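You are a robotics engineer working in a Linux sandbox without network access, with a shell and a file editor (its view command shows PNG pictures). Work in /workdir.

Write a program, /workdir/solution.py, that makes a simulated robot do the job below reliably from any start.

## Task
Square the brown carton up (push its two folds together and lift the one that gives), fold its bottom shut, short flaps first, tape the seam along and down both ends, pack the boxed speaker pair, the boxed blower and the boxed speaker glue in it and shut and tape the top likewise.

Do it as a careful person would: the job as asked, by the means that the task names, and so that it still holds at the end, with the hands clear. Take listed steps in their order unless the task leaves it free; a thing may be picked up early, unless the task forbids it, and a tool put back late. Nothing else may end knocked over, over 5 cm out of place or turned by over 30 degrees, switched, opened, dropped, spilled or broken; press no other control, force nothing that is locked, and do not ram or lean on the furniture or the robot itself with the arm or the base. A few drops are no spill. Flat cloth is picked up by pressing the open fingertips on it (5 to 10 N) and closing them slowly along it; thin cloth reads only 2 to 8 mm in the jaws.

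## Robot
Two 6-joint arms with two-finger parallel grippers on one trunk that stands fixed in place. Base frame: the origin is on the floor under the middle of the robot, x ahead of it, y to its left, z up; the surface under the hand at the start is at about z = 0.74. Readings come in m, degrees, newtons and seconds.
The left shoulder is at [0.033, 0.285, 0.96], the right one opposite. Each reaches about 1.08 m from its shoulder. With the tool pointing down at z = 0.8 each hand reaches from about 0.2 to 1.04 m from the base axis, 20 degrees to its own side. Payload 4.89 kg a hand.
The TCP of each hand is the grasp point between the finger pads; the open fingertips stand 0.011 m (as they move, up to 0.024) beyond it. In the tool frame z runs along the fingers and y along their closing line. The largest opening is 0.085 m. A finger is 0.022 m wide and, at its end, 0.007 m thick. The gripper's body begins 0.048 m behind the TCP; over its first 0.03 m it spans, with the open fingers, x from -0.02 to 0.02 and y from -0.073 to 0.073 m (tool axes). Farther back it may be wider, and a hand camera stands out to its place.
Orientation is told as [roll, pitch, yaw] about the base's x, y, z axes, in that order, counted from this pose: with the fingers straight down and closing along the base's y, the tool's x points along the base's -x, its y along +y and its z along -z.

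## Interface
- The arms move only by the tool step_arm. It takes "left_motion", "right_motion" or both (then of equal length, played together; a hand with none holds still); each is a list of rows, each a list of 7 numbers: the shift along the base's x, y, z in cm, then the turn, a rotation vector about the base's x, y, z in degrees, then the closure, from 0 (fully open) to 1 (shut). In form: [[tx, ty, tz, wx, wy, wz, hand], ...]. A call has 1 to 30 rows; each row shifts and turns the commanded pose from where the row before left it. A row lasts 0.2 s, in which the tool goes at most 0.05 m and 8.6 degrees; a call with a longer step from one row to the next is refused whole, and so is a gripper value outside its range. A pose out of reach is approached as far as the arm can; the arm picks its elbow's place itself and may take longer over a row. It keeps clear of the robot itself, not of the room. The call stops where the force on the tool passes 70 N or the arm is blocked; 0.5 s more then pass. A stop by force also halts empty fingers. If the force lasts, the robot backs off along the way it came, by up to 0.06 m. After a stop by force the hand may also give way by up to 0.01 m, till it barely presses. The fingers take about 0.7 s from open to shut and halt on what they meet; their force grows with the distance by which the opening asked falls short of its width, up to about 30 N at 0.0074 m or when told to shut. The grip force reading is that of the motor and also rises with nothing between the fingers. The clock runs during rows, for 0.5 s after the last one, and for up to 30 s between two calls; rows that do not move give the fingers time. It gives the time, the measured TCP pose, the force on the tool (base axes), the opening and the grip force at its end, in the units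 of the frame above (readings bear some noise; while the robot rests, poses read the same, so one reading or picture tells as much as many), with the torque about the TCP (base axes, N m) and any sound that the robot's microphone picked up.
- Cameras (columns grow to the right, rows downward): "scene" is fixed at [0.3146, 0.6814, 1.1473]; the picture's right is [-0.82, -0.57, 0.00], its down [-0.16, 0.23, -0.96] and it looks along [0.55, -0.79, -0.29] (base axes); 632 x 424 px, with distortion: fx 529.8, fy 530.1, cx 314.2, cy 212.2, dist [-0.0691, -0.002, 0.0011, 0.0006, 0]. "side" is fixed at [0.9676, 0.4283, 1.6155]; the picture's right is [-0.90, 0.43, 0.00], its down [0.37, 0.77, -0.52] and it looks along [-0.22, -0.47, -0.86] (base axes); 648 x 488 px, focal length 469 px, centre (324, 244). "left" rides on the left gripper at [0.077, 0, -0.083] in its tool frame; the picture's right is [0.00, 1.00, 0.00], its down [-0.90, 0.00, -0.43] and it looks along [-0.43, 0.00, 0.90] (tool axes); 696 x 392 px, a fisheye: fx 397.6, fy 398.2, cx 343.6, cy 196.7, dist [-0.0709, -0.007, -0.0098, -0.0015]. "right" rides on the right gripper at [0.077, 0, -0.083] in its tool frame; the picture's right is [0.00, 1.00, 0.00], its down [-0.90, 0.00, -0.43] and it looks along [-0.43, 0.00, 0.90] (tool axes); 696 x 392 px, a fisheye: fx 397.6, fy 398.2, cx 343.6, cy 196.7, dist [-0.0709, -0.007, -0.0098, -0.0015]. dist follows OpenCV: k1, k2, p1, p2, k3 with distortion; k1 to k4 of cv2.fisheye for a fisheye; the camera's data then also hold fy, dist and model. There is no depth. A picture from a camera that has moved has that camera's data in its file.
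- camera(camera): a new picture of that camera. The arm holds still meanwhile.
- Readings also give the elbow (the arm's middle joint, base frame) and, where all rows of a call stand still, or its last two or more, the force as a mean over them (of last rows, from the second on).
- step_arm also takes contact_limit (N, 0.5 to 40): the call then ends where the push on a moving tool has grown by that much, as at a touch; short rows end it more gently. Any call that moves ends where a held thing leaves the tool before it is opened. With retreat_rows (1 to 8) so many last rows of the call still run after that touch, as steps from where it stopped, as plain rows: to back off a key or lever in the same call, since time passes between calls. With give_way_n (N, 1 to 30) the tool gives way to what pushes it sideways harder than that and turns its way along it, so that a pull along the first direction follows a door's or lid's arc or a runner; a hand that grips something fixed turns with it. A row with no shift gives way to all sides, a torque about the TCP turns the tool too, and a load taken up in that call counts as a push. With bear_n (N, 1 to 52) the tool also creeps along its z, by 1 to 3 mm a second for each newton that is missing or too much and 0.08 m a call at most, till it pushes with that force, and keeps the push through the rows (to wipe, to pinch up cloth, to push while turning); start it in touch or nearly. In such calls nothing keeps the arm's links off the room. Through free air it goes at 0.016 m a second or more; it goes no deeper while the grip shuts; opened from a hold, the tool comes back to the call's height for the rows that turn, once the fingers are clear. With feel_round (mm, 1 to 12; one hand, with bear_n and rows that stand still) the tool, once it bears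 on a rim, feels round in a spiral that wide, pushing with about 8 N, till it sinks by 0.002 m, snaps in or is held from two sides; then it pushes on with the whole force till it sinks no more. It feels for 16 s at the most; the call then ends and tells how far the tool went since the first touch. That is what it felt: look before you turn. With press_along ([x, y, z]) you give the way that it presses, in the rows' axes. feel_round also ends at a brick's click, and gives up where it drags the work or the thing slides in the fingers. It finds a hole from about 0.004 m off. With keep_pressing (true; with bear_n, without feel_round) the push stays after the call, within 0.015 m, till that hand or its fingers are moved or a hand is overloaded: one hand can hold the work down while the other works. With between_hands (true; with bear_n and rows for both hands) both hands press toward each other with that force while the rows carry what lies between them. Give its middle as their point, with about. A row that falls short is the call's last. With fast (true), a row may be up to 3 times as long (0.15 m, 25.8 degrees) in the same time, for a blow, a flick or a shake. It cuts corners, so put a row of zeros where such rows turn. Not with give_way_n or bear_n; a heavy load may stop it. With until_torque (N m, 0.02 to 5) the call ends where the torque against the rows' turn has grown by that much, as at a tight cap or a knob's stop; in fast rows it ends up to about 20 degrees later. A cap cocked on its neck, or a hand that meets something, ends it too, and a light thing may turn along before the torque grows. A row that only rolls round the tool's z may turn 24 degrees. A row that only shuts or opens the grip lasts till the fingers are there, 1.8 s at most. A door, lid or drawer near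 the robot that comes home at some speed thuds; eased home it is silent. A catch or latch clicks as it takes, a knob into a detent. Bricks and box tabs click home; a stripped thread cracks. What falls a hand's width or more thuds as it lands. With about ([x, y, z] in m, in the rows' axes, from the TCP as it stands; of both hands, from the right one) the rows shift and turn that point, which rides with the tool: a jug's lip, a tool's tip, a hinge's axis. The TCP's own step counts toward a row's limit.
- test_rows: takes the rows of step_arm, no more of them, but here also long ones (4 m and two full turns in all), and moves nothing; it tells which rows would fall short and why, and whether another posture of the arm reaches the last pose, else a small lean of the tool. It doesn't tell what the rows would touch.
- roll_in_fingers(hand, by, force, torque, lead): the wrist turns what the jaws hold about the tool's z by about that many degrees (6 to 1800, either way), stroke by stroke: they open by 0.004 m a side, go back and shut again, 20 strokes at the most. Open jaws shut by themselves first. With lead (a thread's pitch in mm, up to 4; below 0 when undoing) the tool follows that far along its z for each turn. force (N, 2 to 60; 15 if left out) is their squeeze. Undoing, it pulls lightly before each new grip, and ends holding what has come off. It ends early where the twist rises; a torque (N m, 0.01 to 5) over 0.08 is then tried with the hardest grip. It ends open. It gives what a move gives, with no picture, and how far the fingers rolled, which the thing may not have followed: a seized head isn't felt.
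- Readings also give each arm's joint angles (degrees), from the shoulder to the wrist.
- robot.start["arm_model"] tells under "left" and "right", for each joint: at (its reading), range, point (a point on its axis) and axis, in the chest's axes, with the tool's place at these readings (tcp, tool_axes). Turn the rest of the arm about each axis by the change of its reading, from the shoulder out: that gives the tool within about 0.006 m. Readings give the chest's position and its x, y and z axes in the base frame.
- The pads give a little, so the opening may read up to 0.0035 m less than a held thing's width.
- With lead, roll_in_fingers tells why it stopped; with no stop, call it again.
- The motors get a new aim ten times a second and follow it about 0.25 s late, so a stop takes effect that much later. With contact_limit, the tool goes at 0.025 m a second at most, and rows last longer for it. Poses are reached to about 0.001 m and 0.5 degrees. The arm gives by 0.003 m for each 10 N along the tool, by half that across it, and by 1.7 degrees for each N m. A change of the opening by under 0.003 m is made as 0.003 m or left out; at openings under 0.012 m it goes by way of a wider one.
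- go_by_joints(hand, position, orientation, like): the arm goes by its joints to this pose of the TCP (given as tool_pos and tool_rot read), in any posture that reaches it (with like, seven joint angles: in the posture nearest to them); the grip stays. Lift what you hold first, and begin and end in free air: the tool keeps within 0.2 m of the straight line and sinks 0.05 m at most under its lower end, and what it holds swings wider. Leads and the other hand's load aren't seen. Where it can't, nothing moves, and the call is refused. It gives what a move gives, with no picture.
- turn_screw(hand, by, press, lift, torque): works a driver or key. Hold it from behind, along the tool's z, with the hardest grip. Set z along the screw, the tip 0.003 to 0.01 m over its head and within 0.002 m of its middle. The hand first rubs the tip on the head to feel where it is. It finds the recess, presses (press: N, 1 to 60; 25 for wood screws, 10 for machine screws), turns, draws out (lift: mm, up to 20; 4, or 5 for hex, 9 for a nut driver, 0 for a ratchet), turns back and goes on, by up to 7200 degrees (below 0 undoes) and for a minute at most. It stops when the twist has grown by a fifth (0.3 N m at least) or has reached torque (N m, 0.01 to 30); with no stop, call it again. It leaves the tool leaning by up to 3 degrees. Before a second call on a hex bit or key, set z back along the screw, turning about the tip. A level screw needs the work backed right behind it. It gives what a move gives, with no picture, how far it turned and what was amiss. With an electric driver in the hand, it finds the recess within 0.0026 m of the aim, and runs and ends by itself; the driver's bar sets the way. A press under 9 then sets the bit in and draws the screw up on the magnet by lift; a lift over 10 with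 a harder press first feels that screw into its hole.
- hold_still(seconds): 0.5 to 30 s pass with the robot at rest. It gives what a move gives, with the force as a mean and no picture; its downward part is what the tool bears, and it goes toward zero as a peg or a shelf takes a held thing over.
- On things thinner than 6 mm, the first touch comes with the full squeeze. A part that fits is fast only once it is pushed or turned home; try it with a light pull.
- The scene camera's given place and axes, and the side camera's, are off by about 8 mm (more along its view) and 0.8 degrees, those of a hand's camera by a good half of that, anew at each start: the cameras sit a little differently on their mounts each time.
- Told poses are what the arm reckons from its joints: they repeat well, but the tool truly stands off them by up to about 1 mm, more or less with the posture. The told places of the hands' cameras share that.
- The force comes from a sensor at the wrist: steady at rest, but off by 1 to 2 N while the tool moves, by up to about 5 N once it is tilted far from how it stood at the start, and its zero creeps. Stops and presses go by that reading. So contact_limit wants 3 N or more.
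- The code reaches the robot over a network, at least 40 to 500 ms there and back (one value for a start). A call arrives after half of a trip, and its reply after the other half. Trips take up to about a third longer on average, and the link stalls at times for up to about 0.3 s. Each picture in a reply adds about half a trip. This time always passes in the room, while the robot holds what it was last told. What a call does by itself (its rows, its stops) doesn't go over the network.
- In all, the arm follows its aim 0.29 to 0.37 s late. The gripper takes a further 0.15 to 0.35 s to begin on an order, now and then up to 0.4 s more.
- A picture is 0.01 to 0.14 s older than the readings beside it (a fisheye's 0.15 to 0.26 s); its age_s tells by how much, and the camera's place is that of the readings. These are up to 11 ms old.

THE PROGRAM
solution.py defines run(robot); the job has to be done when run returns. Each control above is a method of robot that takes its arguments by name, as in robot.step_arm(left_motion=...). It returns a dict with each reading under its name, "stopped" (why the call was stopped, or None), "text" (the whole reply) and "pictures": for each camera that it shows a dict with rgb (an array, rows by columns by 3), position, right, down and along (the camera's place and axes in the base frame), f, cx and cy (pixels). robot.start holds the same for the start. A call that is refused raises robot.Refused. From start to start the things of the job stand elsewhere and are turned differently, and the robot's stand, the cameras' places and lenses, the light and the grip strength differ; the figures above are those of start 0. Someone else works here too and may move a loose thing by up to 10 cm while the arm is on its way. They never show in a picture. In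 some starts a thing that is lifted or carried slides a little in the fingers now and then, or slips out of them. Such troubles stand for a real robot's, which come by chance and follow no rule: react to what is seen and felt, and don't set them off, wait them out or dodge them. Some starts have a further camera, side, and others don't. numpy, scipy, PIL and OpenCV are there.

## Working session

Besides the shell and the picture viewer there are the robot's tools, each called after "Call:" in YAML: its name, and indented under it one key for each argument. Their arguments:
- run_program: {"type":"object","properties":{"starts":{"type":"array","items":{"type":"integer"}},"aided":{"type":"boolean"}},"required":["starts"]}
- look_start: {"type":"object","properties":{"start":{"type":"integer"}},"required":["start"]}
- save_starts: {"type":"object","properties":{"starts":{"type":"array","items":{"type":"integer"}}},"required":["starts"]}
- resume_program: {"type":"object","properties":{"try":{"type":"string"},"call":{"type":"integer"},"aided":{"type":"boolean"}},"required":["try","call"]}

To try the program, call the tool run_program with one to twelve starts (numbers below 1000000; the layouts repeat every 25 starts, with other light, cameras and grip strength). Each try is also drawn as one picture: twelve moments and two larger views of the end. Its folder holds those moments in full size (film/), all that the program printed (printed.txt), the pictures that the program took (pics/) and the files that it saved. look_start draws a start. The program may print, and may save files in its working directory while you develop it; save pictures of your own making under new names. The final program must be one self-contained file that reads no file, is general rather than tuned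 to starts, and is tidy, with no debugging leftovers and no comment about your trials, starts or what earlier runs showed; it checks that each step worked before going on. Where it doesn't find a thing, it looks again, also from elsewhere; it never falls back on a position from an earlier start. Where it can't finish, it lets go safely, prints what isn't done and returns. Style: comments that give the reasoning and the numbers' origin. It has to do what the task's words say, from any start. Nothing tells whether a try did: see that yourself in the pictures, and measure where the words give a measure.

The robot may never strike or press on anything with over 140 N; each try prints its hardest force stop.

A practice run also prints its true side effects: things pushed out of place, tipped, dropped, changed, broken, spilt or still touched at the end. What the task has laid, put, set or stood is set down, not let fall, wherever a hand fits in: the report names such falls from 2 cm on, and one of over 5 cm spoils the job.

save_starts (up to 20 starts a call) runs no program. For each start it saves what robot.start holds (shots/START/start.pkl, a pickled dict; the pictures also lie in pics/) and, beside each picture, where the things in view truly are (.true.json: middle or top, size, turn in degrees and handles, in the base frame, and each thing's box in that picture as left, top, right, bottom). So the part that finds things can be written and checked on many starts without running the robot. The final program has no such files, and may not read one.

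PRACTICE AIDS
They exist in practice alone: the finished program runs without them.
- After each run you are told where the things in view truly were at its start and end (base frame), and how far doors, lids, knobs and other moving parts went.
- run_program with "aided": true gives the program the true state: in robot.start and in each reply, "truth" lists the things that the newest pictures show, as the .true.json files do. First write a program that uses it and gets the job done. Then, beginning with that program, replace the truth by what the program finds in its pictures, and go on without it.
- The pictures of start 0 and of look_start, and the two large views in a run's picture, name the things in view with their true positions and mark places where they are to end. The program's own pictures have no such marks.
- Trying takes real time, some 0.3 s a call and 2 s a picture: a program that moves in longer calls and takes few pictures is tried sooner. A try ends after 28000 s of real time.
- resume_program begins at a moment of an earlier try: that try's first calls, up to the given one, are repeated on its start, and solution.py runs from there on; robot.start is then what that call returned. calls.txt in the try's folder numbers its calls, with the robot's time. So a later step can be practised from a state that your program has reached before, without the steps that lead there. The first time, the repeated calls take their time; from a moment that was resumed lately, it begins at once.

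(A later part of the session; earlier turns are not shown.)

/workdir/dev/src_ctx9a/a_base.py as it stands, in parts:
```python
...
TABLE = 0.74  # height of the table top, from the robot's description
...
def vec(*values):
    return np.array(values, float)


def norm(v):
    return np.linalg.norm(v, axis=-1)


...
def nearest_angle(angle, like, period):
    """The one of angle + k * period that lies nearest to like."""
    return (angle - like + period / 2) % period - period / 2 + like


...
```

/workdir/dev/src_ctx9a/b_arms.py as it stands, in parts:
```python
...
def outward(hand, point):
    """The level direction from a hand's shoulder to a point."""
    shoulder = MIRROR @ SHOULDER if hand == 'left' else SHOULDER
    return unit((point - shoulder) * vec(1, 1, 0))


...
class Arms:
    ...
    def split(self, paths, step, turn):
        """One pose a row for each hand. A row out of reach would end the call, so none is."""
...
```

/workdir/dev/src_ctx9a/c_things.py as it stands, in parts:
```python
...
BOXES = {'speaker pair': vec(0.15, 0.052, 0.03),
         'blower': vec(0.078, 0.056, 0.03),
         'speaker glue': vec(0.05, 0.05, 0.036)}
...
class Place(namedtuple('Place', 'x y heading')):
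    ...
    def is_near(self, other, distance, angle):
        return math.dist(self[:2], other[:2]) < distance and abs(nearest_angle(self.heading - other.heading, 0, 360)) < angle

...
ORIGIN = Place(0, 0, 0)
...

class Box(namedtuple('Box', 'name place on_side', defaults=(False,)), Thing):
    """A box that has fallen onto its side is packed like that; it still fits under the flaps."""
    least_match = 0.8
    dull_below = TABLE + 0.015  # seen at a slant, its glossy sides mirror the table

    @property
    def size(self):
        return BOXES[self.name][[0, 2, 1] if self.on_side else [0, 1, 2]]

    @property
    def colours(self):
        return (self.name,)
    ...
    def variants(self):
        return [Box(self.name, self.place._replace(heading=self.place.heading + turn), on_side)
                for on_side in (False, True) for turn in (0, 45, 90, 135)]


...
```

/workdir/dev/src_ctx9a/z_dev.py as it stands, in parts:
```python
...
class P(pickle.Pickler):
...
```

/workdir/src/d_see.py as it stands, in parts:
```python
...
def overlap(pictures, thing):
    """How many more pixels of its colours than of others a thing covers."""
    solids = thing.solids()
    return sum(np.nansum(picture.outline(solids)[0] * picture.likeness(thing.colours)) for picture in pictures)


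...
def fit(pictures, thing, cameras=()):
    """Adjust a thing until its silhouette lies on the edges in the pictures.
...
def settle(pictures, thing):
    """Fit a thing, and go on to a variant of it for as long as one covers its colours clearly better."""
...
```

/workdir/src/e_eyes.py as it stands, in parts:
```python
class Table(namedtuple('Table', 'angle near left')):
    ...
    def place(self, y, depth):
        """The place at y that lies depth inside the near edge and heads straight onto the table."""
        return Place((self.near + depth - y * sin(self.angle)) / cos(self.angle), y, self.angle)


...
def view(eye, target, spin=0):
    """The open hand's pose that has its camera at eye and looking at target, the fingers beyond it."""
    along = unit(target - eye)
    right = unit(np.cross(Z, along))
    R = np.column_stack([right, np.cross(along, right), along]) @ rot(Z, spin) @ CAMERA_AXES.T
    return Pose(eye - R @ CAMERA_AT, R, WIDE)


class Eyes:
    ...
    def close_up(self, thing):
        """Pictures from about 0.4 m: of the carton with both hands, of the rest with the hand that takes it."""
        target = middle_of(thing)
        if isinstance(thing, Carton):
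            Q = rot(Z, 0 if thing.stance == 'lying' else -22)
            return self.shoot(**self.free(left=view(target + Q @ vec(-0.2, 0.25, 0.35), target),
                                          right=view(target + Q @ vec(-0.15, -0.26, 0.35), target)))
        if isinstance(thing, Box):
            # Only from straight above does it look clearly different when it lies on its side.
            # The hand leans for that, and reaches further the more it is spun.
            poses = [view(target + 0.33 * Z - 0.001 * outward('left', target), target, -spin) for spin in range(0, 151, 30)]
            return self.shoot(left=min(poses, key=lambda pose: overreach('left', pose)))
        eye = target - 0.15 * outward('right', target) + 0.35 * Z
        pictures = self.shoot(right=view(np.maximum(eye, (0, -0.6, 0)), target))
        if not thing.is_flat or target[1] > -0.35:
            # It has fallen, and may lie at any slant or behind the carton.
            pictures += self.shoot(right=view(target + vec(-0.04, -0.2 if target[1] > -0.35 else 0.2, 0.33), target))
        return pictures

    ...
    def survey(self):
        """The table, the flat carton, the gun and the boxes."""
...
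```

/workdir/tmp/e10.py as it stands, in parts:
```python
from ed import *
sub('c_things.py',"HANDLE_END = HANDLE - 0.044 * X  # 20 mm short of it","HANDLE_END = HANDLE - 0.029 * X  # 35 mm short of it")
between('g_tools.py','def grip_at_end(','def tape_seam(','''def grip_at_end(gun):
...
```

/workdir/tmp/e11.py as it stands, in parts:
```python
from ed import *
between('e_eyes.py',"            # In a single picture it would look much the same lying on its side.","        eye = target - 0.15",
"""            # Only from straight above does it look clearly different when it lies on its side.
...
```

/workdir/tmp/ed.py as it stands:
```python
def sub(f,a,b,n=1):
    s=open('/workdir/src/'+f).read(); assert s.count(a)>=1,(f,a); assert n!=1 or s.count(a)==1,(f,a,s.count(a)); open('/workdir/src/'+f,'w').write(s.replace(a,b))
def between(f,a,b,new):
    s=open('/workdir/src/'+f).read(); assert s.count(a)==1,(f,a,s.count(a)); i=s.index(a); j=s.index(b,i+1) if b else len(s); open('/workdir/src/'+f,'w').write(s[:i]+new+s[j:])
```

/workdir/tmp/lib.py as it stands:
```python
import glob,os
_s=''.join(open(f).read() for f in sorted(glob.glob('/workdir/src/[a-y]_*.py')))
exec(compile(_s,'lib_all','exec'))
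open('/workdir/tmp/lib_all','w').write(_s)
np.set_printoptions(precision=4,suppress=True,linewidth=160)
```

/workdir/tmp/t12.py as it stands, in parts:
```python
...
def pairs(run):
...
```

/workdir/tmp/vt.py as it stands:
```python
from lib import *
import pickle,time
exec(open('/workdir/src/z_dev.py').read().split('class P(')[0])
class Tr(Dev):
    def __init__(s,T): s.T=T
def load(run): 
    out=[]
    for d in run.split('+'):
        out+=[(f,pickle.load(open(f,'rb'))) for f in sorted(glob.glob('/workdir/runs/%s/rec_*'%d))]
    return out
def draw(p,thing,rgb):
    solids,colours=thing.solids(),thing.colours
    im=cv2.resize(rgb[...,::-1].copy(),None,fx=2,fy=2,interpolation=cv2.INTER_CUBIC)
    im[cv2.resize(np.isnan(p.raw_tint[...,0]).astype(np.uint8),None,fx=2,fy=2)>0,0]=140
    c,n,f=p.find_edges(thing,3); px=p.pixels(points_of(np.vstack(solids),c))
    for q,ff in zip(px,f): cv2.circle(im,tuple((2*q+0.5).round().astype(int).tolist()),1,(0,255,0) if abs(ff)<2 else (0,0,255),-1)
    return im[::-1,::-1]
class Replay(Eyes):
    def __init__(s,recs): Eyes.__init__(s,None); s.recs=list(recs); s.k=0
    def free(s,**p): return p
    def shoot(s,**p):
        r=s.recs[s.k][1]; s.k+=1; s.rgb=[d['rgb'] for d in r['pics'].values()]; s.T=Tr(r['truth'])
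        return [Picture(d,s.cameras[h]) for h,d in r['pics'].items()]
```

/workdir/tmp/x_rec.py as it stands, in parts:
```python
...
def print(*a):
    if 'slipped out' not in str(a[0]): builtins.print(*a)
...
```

Call:
run_program:
  starts: [50,53,60,62,70,74]
  aided: true

```text
start 50: the program ran to its end; ended at 98 s after 69 calls; force stops 0; side effects: none; picture: runs/075_start50/film.png
truly, at the start (base frame, m): brown carton middle [0.784, -0.113, 0.742], turned -94.0 degrees; boxed speaker pair middle [0.91, 0.213, 0.755], turned -120.0 degrees; brown carton inside top [0.739, -0.11, 0.818], turned -94.0 degrees; boxed blower middle [0.737, 0.059, 0.755], turned 18.0 degrees; boxed speaker glue middle [0.832, 0.089, 0.758], turned -99.0 degrees; brown carton back bottom flap middle [0.686, -0.257, 0.751], turned to 0.0 degrees (shut 90.0, open 0.0); brown carton front bottom flap middle [0.695, -0.107, 0.742], turned to 0.0 degrees (shut 90.0, open 0.0); brown carton right bottom flap middle [0.688, -0.292, 0.744], turned to -0.0 degrees (shut 90.0, open 0.0); brown carton left bottom flap middle [0.701, -0.072, 0.748], turned to 0.0 degrees (shut 90.0, open 0.0); brown carton back wall middle [0.775, -0.262, 0.751], turned to 178.0 degrees (shut 90.0, open 0.0); brown carton left wall middle [0.786, -0.078, 0.748], turned to 2.0 degrees (shut 90.0, open 0.0); brown carton back top flap middle [0.863, -0.268, 0.751], turned to 0.0 degrees (shut 90.0, open 0.0)
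truly, at the end (base frame, m): brown carton middle [0.784, -0.113, 0.742], turned -94.0 degrees; boxed speaker pair middle [0.91, 0.213, 0.755], turned -120.0 degrees; brown carton inside top [0.739, -0.11, 0.818], turned -94.0 degrees; boxed blower middle [0.737, 0.059, 0.755], turned 18.0 degrees; boxed speaker glue middle [0.832, 0.089, 0.758], turned -99.0 degrees; red tape gun middle [0.965, -0.546, 0.769], turned 0.0 degrees; brown carton right wall middle [0.772, -0.298, 0.744], turned to 2.0 degrees (shut 90.0, open 0.0); brown carton right bottom flap middle [0.688, -0.292, 0.744], turned to -0.0 degrees (shut 90.0, open 0.0); brown carton back wall middle [0.775, -0.262, 0.751], turned to 178.0 degrees (shut 90.0, open 0.0); brown carton back bottom flap middle [0.686, -0.257, 0.751], turned to 0.0 degrees (shut 90.0, open 0.0); brown carton back top flap middle [0.863, -0.268, 0.751], turned to 0.0 degrees (shut 90.0, open 0.0); brown carton left wall middle [0.786, -0.078, 0.748], turned to 2.0 degrees (shut 90.0, open 0.0); brown carton left bottom flap middle [0.701, -0.072, 0.748], turned to 0.0 degrees (shut 90.0, open 0.0); brown carton left top flap middle [0.871, -0.083, 0.748], turned to 0.0 degrees (shut 90.0, open 0.0)
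truly, parts that move: brown carton back bottom flap turns from 90 (shut) to 0 (open) degrees: 0 at the start, 0 to 0 on the way, 0 at the end; brown carton front bottom flap turns from 90 (shut) to 0 (open) degrees: 0 at the start, 0 to 0 on the way, 0 at the end; brown carton right bottom flap turns from 90 (shut) to 0 (open) degrees: -0 at the start, -0 to -0 on the way, -0 at the end; brown carton left bottom flap turns from 90 (shut) to 0 (open) degrees: 0 at the start, 0 to 0 on the way, 0 at the end; brown carton back wall turns from 90 (shut) to 0 (open) degrees: 178 at the start, 178 to 178 on the way, 178 at the end; brown carton left wall turns from 90 (shut) to 0 (open) degrees: 2 at the start, 2 to 2 on the way, 2 at the end; brown carton back top flap turns from 90 (shut) to 0 (open) degrees: 0 at the start, 0 to 0 on the way, 0 at the end; brown carton left top flap turns from 90 (shut) to 0 (open) degrees: 0 at the start, 0 to 0 on the way, 0 at the end
[22] table (0 0.640 0.440) C (0.791 -0.004 -3.6) G (0.965 -0.545 0.789)
[69] FAILED the blower is not to be seen (make_room:1673 find2:1937 find:987)
[69] 0@0 1@22 t=97 C[0.784,-0.113,0.742] y-94 t0 a2 b0/-0/0/0 t0/0/0/-0

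start 53: the program ran to its end; ended at 121 s after 85 calls; force stops 0; side effects: none; picture: runs/075_start53/film.png
truly, at the start (base frame, m): brown carton middle [0.795, -0.225, 0.742], turned -90.0 degrees; boxed speaker pair middle [0.978, -0.008, 0.755], turned 20.0 degrees; brown carton inside top [0.75, -0.225, 0.818], turned -90.0 degrees; boxed blower middle [0.757, 0.099, 0.755], turned 148.0 degrees; boxed speaker glue middle [0.656, -0.025, 0.758], turned 168.0 degrees; brown carton right bottom flap middle [0.71, -0.41, 0.744], turned to -0.0 degrees (shut 90.0, open 0.0); brown carton back bottom flap middle [0.706, -0.375, 0.751], turned to 0.0 degrees (shut 90.0, open 0.0); brown carton back wall middle [0.795, -0.375, 0.751], turned to 178.0 degrees (shut 90.0, open 0.0); red tape gun middle [0.809, -0.646, 0.769], turned 10.0 degrees; brown carton front bottom flap middle [0.706, -0.225, 0.742], turned to 0.0 degrees (shut 90.0, open 0.0); brown carton back top flap middle [0.884, -0.375, 0.751], turned to 0.0 degrees (shut 90.0, open 0.0); brown carton left bottom flap middle [0.71, -0.19, 0.748], turned to 0.0 degrees (shut 90.0, open 0.0); brown carton left wall middle [0.795, -0.19, 0.748], turned to 2.0 degrees (shut 90.0, open 0.0); brown carton front top flap middle [0.884, -0.225, 0.742], turned to 0.0 degrees (shut 90.0, open 0.0); brown carton left top flap middle [0.88, -0.19, 0.748], turned to 0.0 degrees (shut 90.0, open 0.0)
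truly, at the end (base frame, m): brown carton middle [0.795, -0.225, 0.742], turned -90.0 degrees; boxed speaker pair middle [0.978, -0.008, 0.755], turned 20.0 degrees; brown carton inside top [0.75, -0.225, 0.818], turned -90.0 degrees; boxed blower middle [0.761, 0.238, 0.755], turned 148.0 degrees; boxed speaker glue middle [0.656, -0.025, 0.758], turned 168.0 degrees; red tape gun middle [0.809, -0.646, 0.769], turned 10.0 degrees; brown carton right bottom flap middle [0.71, -0.41, 0.744], turned to -0.0 degrees (shut 90.0, open 0.0); brown carton back bottom flap middle [0.706, -0.375, 0.751], turned to 0.0 degrees (shut 90.0, open 0.0); brown carton back wall middle [0.795, -0.375, 0.751], turned to 178.0 degrees (shut 90.0, open 0.0); brown carton back top flap middle [0.884, -0.375, 0.751], turned to 0.0 degrees (shut 90.0, open 0.0); brown carton front bottom flap middle [0.706, -0.225, 0.742], turned to 0.0 degrees (shut 90.0, open 0.0)
truly, parts that move: brown carton right bottom flap turns from 90 (shut) to 0 (open) degrees: -0 at the start, -0 to -0 on the way, -0 at the end; brown carton back bottom flap turns from 90 (shut) to 0 (open) degrees: 0 at the start, 0 to 0 on the way, 0 at the end; brown carton back wall turns from 90 (shut) to 0 (open) degrees: 178 at the start, 178 to 178 on the way, 178 at the end; brown carton front bottom flap turns from 90 (shut) to 0 (open) degrees: 0 at the start, 0 to 0 on the way, 0 at the end; brown carton back top flap turns from 90 (shut) to 0 (open) degrees: 0 at the start, 0 to 0 on the way, 0 at the end; brown carton left bottom flap turns from 90 (shut) to 0 (open) degrees: 0 at the start, 0 to 0 on the way, 0 at the end; brown carton left wall turns from 90 (shut) to 0 (open) degrees: 2 at the start, 2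 to 2 on the way, 2 at the end; brown carton front top flap turns from 90 (shut) to 0 (open) degrees: 0 at the start, 0 to 0 on the way, 0 at the end
[22] table (0 0.600 0.340) C (0.794 -0.114 -0.044) G (0.808 -0.644 10.5)
[85] FAILED the blower is not to be seen (make_room:1673 find2:1937 find:987)
[85] 0@0 1@22 t=121 C[0.795,-0.225,0.742] y-90 t0 a2 b0/-0/0/0 t0/0/0/-1

start 60: the program ran to its end; ended at 191 s after 106 calls; force stops 0; side effects: none; picture: runs/075_start60/film.png
truly, at the start (base frame, m): brown carton middle [0.84, -0.265, 0.742], turned -90.0 degrees; boxed speaker pair middle [1.034, 0.076, 0.755], turned 88.0 degrees; brown carton inside top [0.796, -0.266, 0.818], turned -90.0 degrees; boxed blower middle [0.878, -0.032, 0.755], turned -148.0 degrees; boxed speaker glue middle [0.762, -0.08, 0.758], turned -115.0 degrees; brown carton back bottom flap middle [0.753, -0.416, 0.751], turned to 0.0 degrees (shut 90.0, open 0.0); brown carton right bottom flap middle [0.757, -0.451, 0.744], turned to -0.0 degrees (shut 90.0, open 0.0); brown carton front bottom flap middle [0.752, -0.266, 0.742], turned to 0.0 degrees (shut 90.0, open 0.0); brown carton left bottom flap middle [0.755, -0.231, 0.748], turned to 0.0 degrees (shut 90.0, open 0.0); brown carton back wall middle [0.842, -0.415, 0.751], turned to 178.0 degrees (shut 90.0, open 0.0); brown carton left wall middle [0.84, -0.23, 0.748], turned to 2.0 degrees (shut 90.0, open 0.0)
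truly, at the end (base frame, m): brown carton middle [0.84, -0.265, 0.742], turned -90.0 degrees; boxed speaker pair middle [0.913, 0.223, 0.755], turned 89.0 degrees; brown carton inside top [0.796, -0.266, 0.818], turned -90.0 degrees; boxed blower middle [0.878, -0.032, 0.755], turned -148.0 degrees; boxed speaker glue middle [0.71, 0.187, 0.758], turned -115.0 degrees; brown carton right bottom flap middle [0.757, -0.451, 0.744], turned to -0.0 degrees (shut 90.0, open 0.0); brown carton back bottom flap middle [0.753, -0.416, 0.751], turned to 0.0 degrees (shut 90.0, open 0.0); brown carton back wall middle [0.842, -0.415, 0.751], turned to 178.0 degrees (shut 90.0, open 0.0); red tape gun middle [0.863, -0.679, 0.769], turned 12.0 degrees; brown carton back top flap middle [0.93, -0.414, 0.751], turned to 0.0 degrees (shut 90.0, open 0.0); brown carton front bottom flap middle [0.752, -0.266, 0.742], turned to 0.0 degrees (shut 90.0, open 0.0); brown carton left bottom flap middle [0.755, -0.231, 0.748], turned to 0.0 degrees (shut 90.0, open 0.0)
truly, parts that move: brown carton back bottom flap turns from 90 (shut) to 0 (open) degrees: 0 at the start, 0 to 0 on the way, 0 at the end; brown carton right bottom flap turns from 90 (shut) to 0 (open) degrees: -0 at the start, -0 to -0 on the way, -0 at the end; brown carton front bottom flap turns from 90 (shut) to 0 (open) degrees: 0 at the start, 0 to 0 on the way, 0 at the end; brown carton left bottom flap turns from 90 (shut) to 0 (open) degrees: 0 at the start, 0 to 0 on the way, 0 at the end; brown carton back wall turns from 90 (shut) to 0 (open) degrees: 178 at the start, 178 to 178 on the way, 178 at the end; brown carton left wall turns from 90 (shut) to 0 (open) degrees: 2 at the start, 2 to 2 on the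 way, 2 at the end; brown carton back top flap turns from 90 (shut) to 0 (open) degrees: 0 at the start, 0 to 0 on the way, 0 at the end; brown carton left top flap turns from 90 (shut) to 0 (open) degrees: 0 at the start, 0 to 0 on the way, 0 at the end
[22] table (0 0.650 0.330) C (0.840 -0.156 0.550) G (0.864 -0.677 12.0)
[106] FAILED the speaker glue is not to be seen (make_room:1673 find2:1937 find:987)
[106] 0@0 1@22 t=189 C[0.84,-0.265,0.742] y-90 t0 a2 b0/-0/0/0 t0/0/0/-1

start 62: the program ran to its end; ended at 98 s after 72 calls; force stops 0; side effects: none; picture: runs/075_start62/film.png
truly, at the start (base frame, m): boxed speaker pair middle [0.749, -0.03, 0.755], turned 180.0 degrees; brown carton inside top [0.764, -0.21, 0.818], turned -79.0 degrees; boxed blower middle [0.903, 0.062, 0.755], turned -156.0 degrees; boxed speaker glue middle [0.869, -0.039, 0.758], turned -95.0 degrees; brown carton back bottom flap middle [0.748, -0.366, 0.751], turned to 0.0 degrees (shut 90.0, open 0.0); brown carton front bottom flap middle [0.721, -0.219, 0.742], turned to 0.0 degrees (shut 90.0, open 0.0); brown carton right bottom flap middle [0.759, -0.4, 0.744], turned to -0.0 degrees (shut 90.0, open 0.0); brown carton left bottom flap middle [0.718, -0.183, 0.748], turned to 0.0 degrees (shut 90.0, open 0.0); brown carton back wall middle [0.836, -0.349, 0.751], turned to 178.0 degrees (shut 90.0, open 0.0); brown carton right wall middle [0.842, -0.384, 0.744], turned to 2.0 degrees (shut 90.0, open 0.0); brown carton left wall middle [0.801, -0.168, 0.748], turned to 2.0 degrees (shut 90.0, open 0.0); brown carton back top flap middle [0.923, -0.333, 0.751], turned to 0.0 degrees (shut 90.0, open 0.0); brown carton right top flap middle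 [0.926, -0.368, 0.744], turned to -0.0 degrees (shut 90.0, open 0.0); brown carton front top flap middle [0.895, -0.186, 0.742], turned to 0.0 degrees (shut 90.0, open 0.0); brown carton left top flap middle [0.885, -0.152, 0.748], turned to 0.0 degrees (shut 90.0, open 0.0)
truly, at the end (base frame, m): brown carton middle [0.808, -0.202, 0.742], turned -79.0 degrees; boxed speaker pair middle [0.749, -0.03, 0.755], turned 180.0 degrees; brown carton inside top [0.764, -0.21, 0.818], turned -79.0 degrees; boxed blower middle [0.903, 0.062, 0.755], turned -156.0 degrees; boxed speaker glue middle [0.869, -0.039, 0.758], turned -95.0 degrees; red tape gun middle [0.868, -0.592, 0.769], turned 27.0 degrees; brown carton right bottom flap middle [0.759, -0.4, 0.744], turned to -0.0 degrees (shut 90.0, open 0.0); brown carton back bottom flap middle [0.748, -0.366, 0.751], turned to 0.0 degrees (shut 90.0, open 0.0); brown carton right wall middle [0.842, -0.384, 0.744], turned to 2.0 degrees (shut 90.0, open 0.0); brown carton back wall middle [0.836, -0.349, 0.751], turned to 178.0 degrees (shut 90.0, open 0.0); brown carton right top flap middle [0.926, -0.368, 0.744], turned to -0.0 degrees (shut 90.0, open 0.0); brown carton back top flap middle [0.923, -0.333, 0.751], turned to 0.0 degrees (shut 90.0, open 0.0)
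truly, parts that move: brown carton back bottom flap turns from 90 (shut) to 0 (open) degrees: 0 at the start, 0 to 0 on the way, 0 at the end; brown carton front bottom flap turns from 90 (shut) to 0 (open) degrees: 0 at the start, 0 to 0 on the way, 0 at the end; brown carton right bottom flap turns from 90 (shut) to 0 (open) degrees: -0 at the start, -0 to -0 on the way, -0 at the end; brown carton left bottom flap turns from 90 (shut) to 0 (open) degrees: 0 at the start, 0 to 0 on the way, 0 at the end; brown carton back wall turns from 90 (shut) to 0 (open) degrees: 178 at the start, 178 to 178 on the way, 178 at the end; brown carton right wall turns from 90 (shut) to 0 (open) degrees: 2 at the start, 2 to 2 on the way, 2 at the end; brown carton left wall turns from 90 (shut) to 0 (open) degrees: 2 at the start, 2 to 2 on the way, 2 at the end; brown carton back top flap turns from 90 (shut) to 0 (open) degrees: 0 at the start, 0 to 0 on the way, 0 at the end
[22] table (0 0.640 0.340) C (0.787 -0.093 10.8) G (0.868 -0.589 27.9)
[25] find (speaker pair (0.748 -0.034 -0.429) False) n 3 OFF (-0.630 -3.8 -0.429)
[28] find (blower (0.904 0.058 23.9) False) n 3 OFF (0.873 -3.9 -0.050)
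[72] FAILED the speaker glue is not to be seen (make_room:1673 find2:1937 find:987)
[72] 0@0 1@22 t=97 C[0.808,-0.202,0.742] y-79 t0 a2 b0/-0/0/0 t0/0/0/-0

start 70: the program ran to its end; ended at 118 s after 69 calls; force stops 0; side effects: none; picture: runs/075_start70/film.png
truly, at the start (base frame, m): brown carton middle [0.83, -0.226, 0.742], turned -122.0 degrees; boxed speaker pair middle [0.946, -0.047, 0.755], turned -6.0 degrees; brown carton inside top [0.792, -0.202, 0.818], turned -122.0 degrees; boxed blower middle [0.797, -0.01, 0.755], turned -8.0 degrees; boxed speaker glue middle [0.667, -0.066, 0.758], turned -116.0 degrees; brown carton right bottom flap middle [0.66, -0.338, 0.744], turned to -0.0 degrees (shut 90.0, open 0.0); brown carton back bottom flap middle [0.675, -0.306, 0.751], turned to 0.0 degrees (shut 90.0, open 0.0); brown carton right wall middle [0.732, -0.383, 0.744], turned to 2.0 degrees (shut 90.0, open 0.0); brown carton back wall middle [0.751, -0.353, 0.751], turned to 178.0 degrees (shut 90.0, open 0.0); brown carton left bottom flap middle [0.776, -0.151, 0.748], turned to 0.0 degrees (shut 90.0, open 0.0); brown carton front bottom flap middle [0.754, -0.179, 0.742], turned to 0.0 degrees (shut 90.0, open 0.0); brown carton right top flap middle [0.804, -0.428, 0.744], turned to -0.0 degrees (shut 90.0, open 0.0); brown carton back top flap middle [0.826, -0.4, 0.751], turned to 0.0 degrees (shut 90.0, open 0.0)
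truly, at the end (base frame, m): brown carton middle [0.83, -0.226, 0.742], turned -122.0 degrees; boxed speaker pair middle [0.946, -0.047, 0.755], turned -6.0 degrees; brown carton inside top [0.792, -0.202, 0.818], turned -122.0 degrees; boxed blower middle [0.797, -0.01, 0.755], turned -8.0 degrees; boxed speaker glue middle [0.667, -0.066, 0.758], turned -116.0 degrees; brown carton right top flap middle [0.804, -0.428, 0.744], turned to -0.0 degrees (shut 90.0, open 0.0); red tape gun middle [0.824, -0.668, 0.769], turned 21.0 degrees; brown carton back top flap middle [0.826, -0.4, 0.751], turned to 0.0 degrees (shut 90.0, open 0.0); brown carton right wall middle [0.732, -0.383, 0.744], turned to 2.0 degrees (shut 90.0, open 0.0); brown carton back wall middle [0.751, -0.353, 0.751], turned to 178.0 degrees (shut 90.0, open 0.0); brown carton right bottom flap middle [0.66, -0.338, 0.744], turned to -0.0 degrees (shut 90.0, open 0.0); brown carton back bottom flap middle [0.675, -0.306, 0.751], turned to 0.0 degrees (shut 90.0, open 0.0)
truly, parts that move: brown carton right bottom flap turns from 90 (shut) to 0 (open) degrees: -0 at the start, -0 to -0 on the way, -0 at the end; brown carton back bottom flap turns from 90 (shut) to 0 (open) degrees: 0 at the start, 0 to 0 on the way, 0 at the end; brown carton right wall turns from 90 (shut) to 0 (open) degrees: 2 at the start, 2 to 2 on the way, 2 at the end; brown carton back wall turns from 90 (shut) to 0 (open) degrees: 178 at the start, 178 to 178 on the way, 178 at the end; brown carton left bottom flap turns from 90 (shut) to 0 (open) degrees: 0 at the start, 0 to 0 on the way, 0 at the end; brown carton front bottom flap turns from 90 (shut) to 0 (open) degrees: 0 at the start, 0 to 0 on the way,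 0 at the end; brown carton right top flap turns from 90 (shut) to 0 (open) degrees: -0 at the start, -0 to -0 on the way, -0 at the end; brown carton back top flap turns from 90 (shut) to 0 (open) degrees: 0 at the start, 0 to 0 on the way, 0 at the end
[22] table (0 0.600 0.340) C (0.889 -0.133 -31.8) G (0.825 -0.667 21.4)
[69] FAILED the blower is not to be seen (make_room:1673 find2:1937 find:987)
[69] 0@0 1@22 t=117 C[0.83,-0.226,0.742] y-122 t0 a2 b0/-0/0/0 t0/0/0/-0

start 74: the program ran to its end; ended at 93 s after 69 calls; force stops 0; side effects: none; picture: runs/075_start74/film.png
truly, at the start (base frame, m): brown carton middle [0.704, -0.16, 0.742], turned -90.0 degrees; boxed speaker pair middle [0.946, -0.048, 0.755], turned -102.0 degrees; brown carton inside top [0.659, -0.16, 0.818], turned -90.0 degrees; boxed blower middle [0.713, 0.082, 0.755], turned -160.0 degrees; boxed speaker glue middle [0.812, 0.091, 0.758], turned -96.0 degrees; brown carton back bottom flap middle [0.615, -0.31, 0.751], turned to 0.0 degrees (shut 90.0, open 0.0); brown carton right bottom flap middle [0.619, -0.345, 0.744], turned to -0.0 degrees (shut 90.0, open 0.0); brown carton back wall middle [0.704, -0.31, 0.751], turned to 178.0 degrees (shut 90.0, open 0.0); brown carton right wall middle [0.704, -0.345, 0.744], turned to 2.0 degrees (shut 90.0, open 0.0); brown carton front bottom flap middle [0.615, -0.16, 0.742], turned to 0.0 degrees (shut 90.0, open 0.0); brown carton left bottom flap middle [0.619, -0.125, 0.748], turned to 0.0 degrees (shut 90.0, open 0.0); brown carton right top flap middle [0.789, -0.345, 0.744], turned to -0.0 degrees (shut 90.0, open 0.0); brown carton back top flap middle [0.793, -0.31, 0.751], turned to 0.0 degrees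 (shut 90.0, open 0.0); brown carton left wall middle [0.704, -0.125, 0.748], turned to 2.0 degrees (shut 90.0, open 0.0); brown carton front top flap middle [0.793, -0.16, 0.742], turned to 0.0 degrees (shut 90.0, open 0.0)
truly, at the end (base frame, m): brown carton middle [0.704, -0.16, 0.742], turned -90.0 degrees; boxed speaker pair middle [0.946, -0.048, 0.755], turned -102.0 degrees; brown carton inside top [0.659, -0.16, 0.818], turned -90.0 degrees; boxed blower middle [0.713, 0.082, 0.755], turned -160.0 degrees; boxed speaker glue middle [0.812, 0.091, 0.758], turned -96.0 degrees; red tape gun middle [0.818, -0.589, 0.769], turned 13.0 degrees; brown carton right wall middle [0.704, -0.345, 0.744], turned to 2.0 degrees (shut 90.0, open 0.0); brown carton right top flap middle [0.789, -0.345, 0.744], turned to -0.0 degrees (shut 90.0, open 0.0); brown carton back wall middle [0.704, -0.31, 0.751], turned to 178.0 degrees (shut 90.0, open 0.0); brown carton back top flap middle [0.793, -0.31, 0.751], turned to 0.0 degrees (shut 90.0, open 0.0); brown carton right bottom flap middle [0.619, -0.345, 0.744], turned to -0.0 degrees (shut 90.0, open 0.0); brown carton back bottom flap middle [0.615, -0.31, 0.751], turned to 0.0 degrees (shut 90.0, open 0.0)
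truly, parts that move: brown carton back bottom flap turns from 90 (shut) to 0 (open) degrees: 0 at the start, 0 to 0 on the way, 0 at the end; brown carton right bottom flap turns from 90 (shut) to 0 (open) degrees: -0 at the start, -0 to -0 on the way, -0 at the end; brown carton back wall turns from 90 (shut) to 0 (open) degrees: 178 at the start, 178 to 178 on the way, 178 at the end; brown carton right wall turns from 90 (shut) to 0 (open) degrees: 2 at the start, 2 to 2 on the way, 2 at the end; brown carton front bottom flap turns from 90 (shut) to 0 (open) degrees: 0 at the start, 0 to 0 on the way, 0 at the end; brown carton left bottom flap turns from 90 (shut) to 0 (open) degrees: 0 at the start, 0 to 0 on the way, 0 at the end; brown carton right top flap turns from 90 (shut) to 0 (open) degrees: -0 at the start, -0 to -0 on the way, -0 at the end; brown carton back top flap turns from 90 (shut) to 0 (open) degrees: 0 at the start, 0 to 0 on the way, 0 at the end
[22] table (0 0.600 0.340) C (0.702 -0.050 0.046) G (0.817 -0.588 13.1)
[69] FAILED the blower is not to be seen (make_room:1673 find2:1937 find:987)
[69] 0@0 1@22 t=92 C[0.704,-0.16,0.742] y-90 t0 a2 b0/-0/0/0 t0/0/0/-0
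```

```bash
cd /workdir/tmp; cat > t15.py <<'EOF'
from vt import *
import sys
def aim(r):
    d=r['pics']['left']; o=vec(*d['position']); a=vec(*d['along']); return o+a*(TABLE+0.015-o[2])/a[2]
ims=[]
for s in (50,53,60,62,70,74):
    recs=load('075_start%d'%s); E=Replay(recs); E.survey(); seen=[]
    for k in range(E.k,len(recs)):
        r=recs[k][1]
        if r['tag']!='close_up' or list(r['pics'])!=['left']: continue
        T=r['truth']; n=min(BOXES,key=lambda n:norm(vec(*T['boxed '+n]['centre'])-aim(r)))
        E.k=k; P=E.shoot(); pl=E.T.place('boxed '+n)
        if any(m==n and q.is_near(pl,0.005,3) for m,q in seen): continue
        seen.append((n,pl)); F=fit(P,Box(n,pl)); S=settle(P,Box(n,pl))
        print(s,n,'%.2f %d'%F[1:],'%.2f %d'%S[1:],S.thing.on_side,1e3*(vec(*F.thing.place[:2])-pl[:2]))
        ims.append(draw(P[0],F.thing,E.rgb[0])[392-130:392+130,696-130:696+130])
while len(ims)%6: ims.append(0*ims[0])
cv2.imwrite('s.png',np.vstack([np.hstack(ims[i:i+6]) for i in range(0,len(ims),6)]))
EOF
python t15.py
```

```text
50 speaker pair 0.97 97 0.97 97 False [0.412 0.484]
50 blower 0.69 47 0.69 47 False [ 0.4809 -0.0743]
53 speaker pair 0.84 84 0.84 84 False [ 1.9522 -1.1593]
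53 blower 0.79 54 0.79 54 False [-0.742  -2.1819]
53 speaker glue 0.83 43 0.83 43 False [-1.0966 -1.836 ]
53 blower 0.65 44 0.65 44 False [-1.3227 -0.7833]
60 speaker pair 0.95 60 0.95 60 False [0.7851 2.5107]
60 blower 0.94 66 0.94 66 False [1.5506 1.1503]
60 speaker glue 0.92 48 0.92 48 False [1.7421 1.2075]
60 speaker pair 0.96 99 0.96 99 False [1.9455 1.7064]
60 speaker glue 0.67 35 0.67 35 False [ 0.5784 -0.1502]
62 speaker pair 0.94 98 0.94 98 False [-0.6545 -3.7223]
62 blower 0.81 57 0.81 57 False [ 0.8652 -3.8964]
62 speaker glue 0.72 39 0.72 39 False [ 0.9331 -3.8692]
70 speaker pair 0.91 93 0.91 93 False [-1.5468  0.2204]
70 blower 0.77 53 0.77 53 False [-0.201   1.1071]
74 speaker pair 0.81 79 0.81 79 False [ 2.3059 -2.2162]
74 blower 0.61 40 0.61 40 False [-0.099  -3.4719]
```

View /workdir/tmp/s.png

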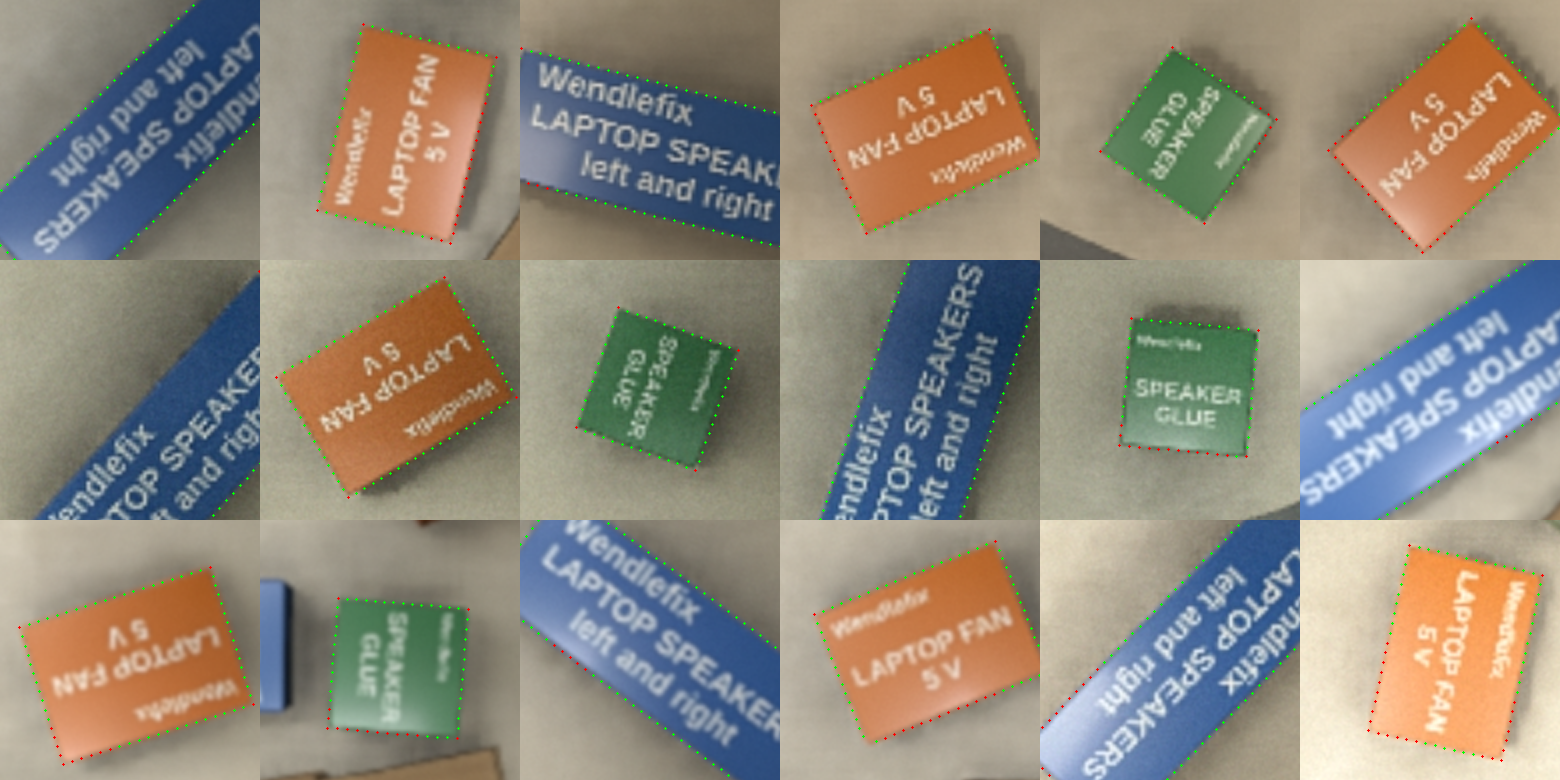

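```bash
cd /workdir/tmp; cat > e12.py <<'EOF'
from ed import *
between('e_eyes.py',"            # Only from straight above","        eye = target - 0.15",
"""            # From straight above it glares. From one side only, it looks much the same lying on its side.
            out = outward('left', target)
            offsets = [-0.15 * out, 0.19 * np.cross(Z, out) - 0.1 * out][:2 if thing.dropped else 1]
            return [self.shoot(left=view(target + offset + 0.33 * Z, target))[0] for offset in offsets]
""")
sub('c_things.py',"""class Box(namedtuple('Box', 'name place on_side', defaults=(False,)), Thing):
    \"\"\"A box that has fallen onto its side is packed like that; it still fits under the flaps.\"\"\"
    least_match = 0.8
""","""class Box(namedtuple('Box', 'name place dropped on_side', defaults=(False, False)), Thing):
    \"\"\"A box that was dropped may lie on its side. It is packed like that, and still fits under the flaps.\"\"\"
""")
sub('c_things.py',"""        return [Box(self.name, self.place._replace(heading=self.place.heading + turn), on_side)
                for on_side in (False, True) for turn in (0, 45, 90, 135)]""",
"""        return [self._replace(place=self.place._replace(heading=self.place.heading + turn), on_side=on_side)
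                for on_side in {False, self.dropped} for turn in (0, 45, 90, 135)]""")
EOF
python e12.py; grep -n "is_inside" -B8 -A6 ../src/i_job.py | head -5; ls ../runs/07[0-3]_start39 | grep close_up | wc -l; cat > t16.py <<'EOF'
from t12 import *
def variants_table(P,n,pl):
    out=[]
    for side in (False,True):
        for turn in (0,45,90,135):
            f=fit(P,Box(n,pl._replace(heading=pl.heading+turn),True,side)); out.append((f.thing,f.match,f.points,overlap(P,f.thing)))
    return out
def job2(run):
    recs,E,out=pairs(run); res=[]; seen=[]
    for k,n in out:
        E.k=k; P=E.shoot()+E.shoot(); pl=E.T.place('boxed '+n); z=E.T.T['boxed '+n]['centre'][2]
        if any(m==n and q.is_near(pl,0.005,3) for m,q in seen): continue
        seen.append((n,pl))
        for tag,Q in (('two',P),('one',P[:1])):
            res.append((tag,run,recs[k][0].split('rec_')[1][:4],n,tuple(pl),z,[(tuple(t.place),t.on_side,m,p,o) for t,m,p,o in variants_table(Q,n,pl)]))
    return res
if __name__=='__main__':
    runs=['074_start%d'%s for s in (50,51,53,54,56,57,60,62,63,70,73,74)]+['064_start39+07%d_start39'%k for k in (1,2,3)]
    with Pool(2) as p: R=sum(p.map(job2,runs),[])
    pickle.dump(R,open('var.pkl','wb')); print(len(R))
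EOF
time python t16.py
```

```text
215-        for name in sorted(self.boxes, key=list(BOXES).index):
216-            for _ in range(TRIES):
217-                self.make_room()
218-                box = self.boxes[name]
219-                heading = nearest_angle(box.place.heading, self.bench.heading, box.period)
228
158
real	1m24.909s
user	2m36.130s
sys	0m2.468s
```

```bash
cd /workdir/tmp; cat > t17.py <<'EOF'
from lib import *
import pickle
R=pickle.load(open('var.pkl','rb'))
rules={'ov':lambda m,p,o:o,'ov*m':lambda m,p,o:o*m,'ov*sqrt m':lambda m,p,o:o*m**.5,'p':lambda m,p,o:p,'ov*p':lambda m,p,o:o*p,'m':lambda m,p,o:m}
for tag in ('two','one'):
  for name,rule in rules.items():
    ms=[]
    for t,run,call,n,pl,z,V in R:
        if t!=tag: continue
        side=z>TABLE+BOXES[n][2]/2+0.003
        if tag=='one':
            if side: continue
            V=[v for v in V if not v[1]]
        per=Box(n,ORIGIN,True,side).period
        if side:
            best=max([v for v in V if v[1] and math.dist(v[0][:2],pl[:2])<0.005],key=lambda v:v[2],default=None)
            if not best: print('none',run,call,n); continue
            pl=best[0]
        ok=lambda v:v[1]==side and abs(nearest_angle(v[0][2]-pl[2],0,per))<5 and math.dist(v[0][:2],pl[:2])<0.007
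        good=[rule(*v[2:]) for v in V if ok(v)]; bad=[rule(*v[2:]) for v in V if not ok(v)]
        if good and bad: ms.append((max(good)/max(max(bad),1e-3),run[-2:],call,n[-4:],int(side)))
        elif not good: print('no good',run,call,n)
    ms.sort(); print(tag,name,len(ms),['%.2f %s %s %s %d'%m for m in ms[:5]],'side',['%.2f'%m[0] for m in ms if m[4]])
EOF
python t17.py
```

```text
two ov 79 ['0.90 70 0089 glue 0', '0.93 60 0089 glue 0', '0.97 50 0025 pair 0', '0.98 62 0120 glue 0', '0.98 74 0130 glue 0'] side ['1.34', '1.39', '1.43', '1.52', '1.54', '1.56', '1.57', '1.61', '1.62', '1.63']
two ov*m 79 ['1.14 70 0089 glue 0', '1.15 73 0141 glue 0', '1.15 54 0037 glue 0', '1.19 60 0089 glue 0', '1.21 54 0087 glue 0'] side ['2.18', '2.19', '2.37', '2.60', '2.65', '2.66', '2.74', '2.80', '2.83', '2.85']
two ov*sqrt m 79 ['1.02 70 0089 glue 0', '1.05 60 0089 glue 0', '1.09 50 0025 pair 0', '1.13 74 0130 glue 0', '1.17 62 0120 glue 0'] side ['1.74', '1.82', '1.88', '2.00', '2.07', '2.07', '2.07', '2.11', '2.16', '2.17']
two p 79 ['1.03 73 0141 glue 0', '1.03 39 0744 glue 1', '1.03 39 0327 glue 1', '1.06 39 0600 glue 1', '1.06 39 0648 glue 1'] side ['1.03', '1.03', '1.06', '1.06', '1.29', '1.29', '1.33', '1.34', '1.38', '1.38']
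two ov*p 79 ['1.24 73 0141 glue 0', '1.26 60 0037 glue 0', '1.31 54 0037 glue 0', '1.34 54 0087 glue 0', '1.34 70 0089 glue 0'] side ['1.68', '1.85', '1.85', '1.90', '2.12', '2.29', '2.30', '2.45', '2.47', '2.51']
two m 79 ['0.80 53 0031 ower 0', '0.95 54 0037 glue 0', '0.95 73 0141 glue 0', '0.98 51 0112 glue 0', '0.99 70 0089 glue 0'] side ['1.06', '1.09', '1.09', '1.09', '1.09', '1.12', '1.13', '1.13', '1.16', '1.16']
one ov 51 ['1.39 73 0031 ower 0', '1.46 54 0056 ower 0', '1.48 62 0139 ower 0', '1.53 53 0115 glue 0', '1.53 50 0025 pair 0'] side []
one ov*m 51 ['3.45 50 0025 pair 0', '3.50 51 0031 ower 0', '3.52 51 0081 ower 0', '3.63 73 0031 ower 0', '3.78 63 0031 ower 0'] side []
one ov*sqrt m 51 ['2.24 73 0031 ower 0', '2.30 50 0025 pair 0', '2.66 62 0139 ower 0', '2.68 53 0065 glue 0', '2.76 54 0056 ower 0'] side []
one p 51 ['1.12 73 0031 ower 0', '1.12 73 0085 ower 0', '1.12 39 0330 ower 0', '1.12 53 0084 ower 0', '1.12 63 0031 ower 0'] side []
one ov*p 51 ['2.59 73 0031 ower 0', '3.38 50 0025 pair 0', '3.44 62 0114 ower 0', '3.52 51 0081 ower 0', '3.78 63 0031 ower 0'] side []
one m 51 ['1.12 73 0031 ower 0', '1.12 73 0085 ower 0', '1.12 63 0031 ower 0', '1.12 63 0056 ower 0', '1.12 74 0031 ower 0'] side []
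```

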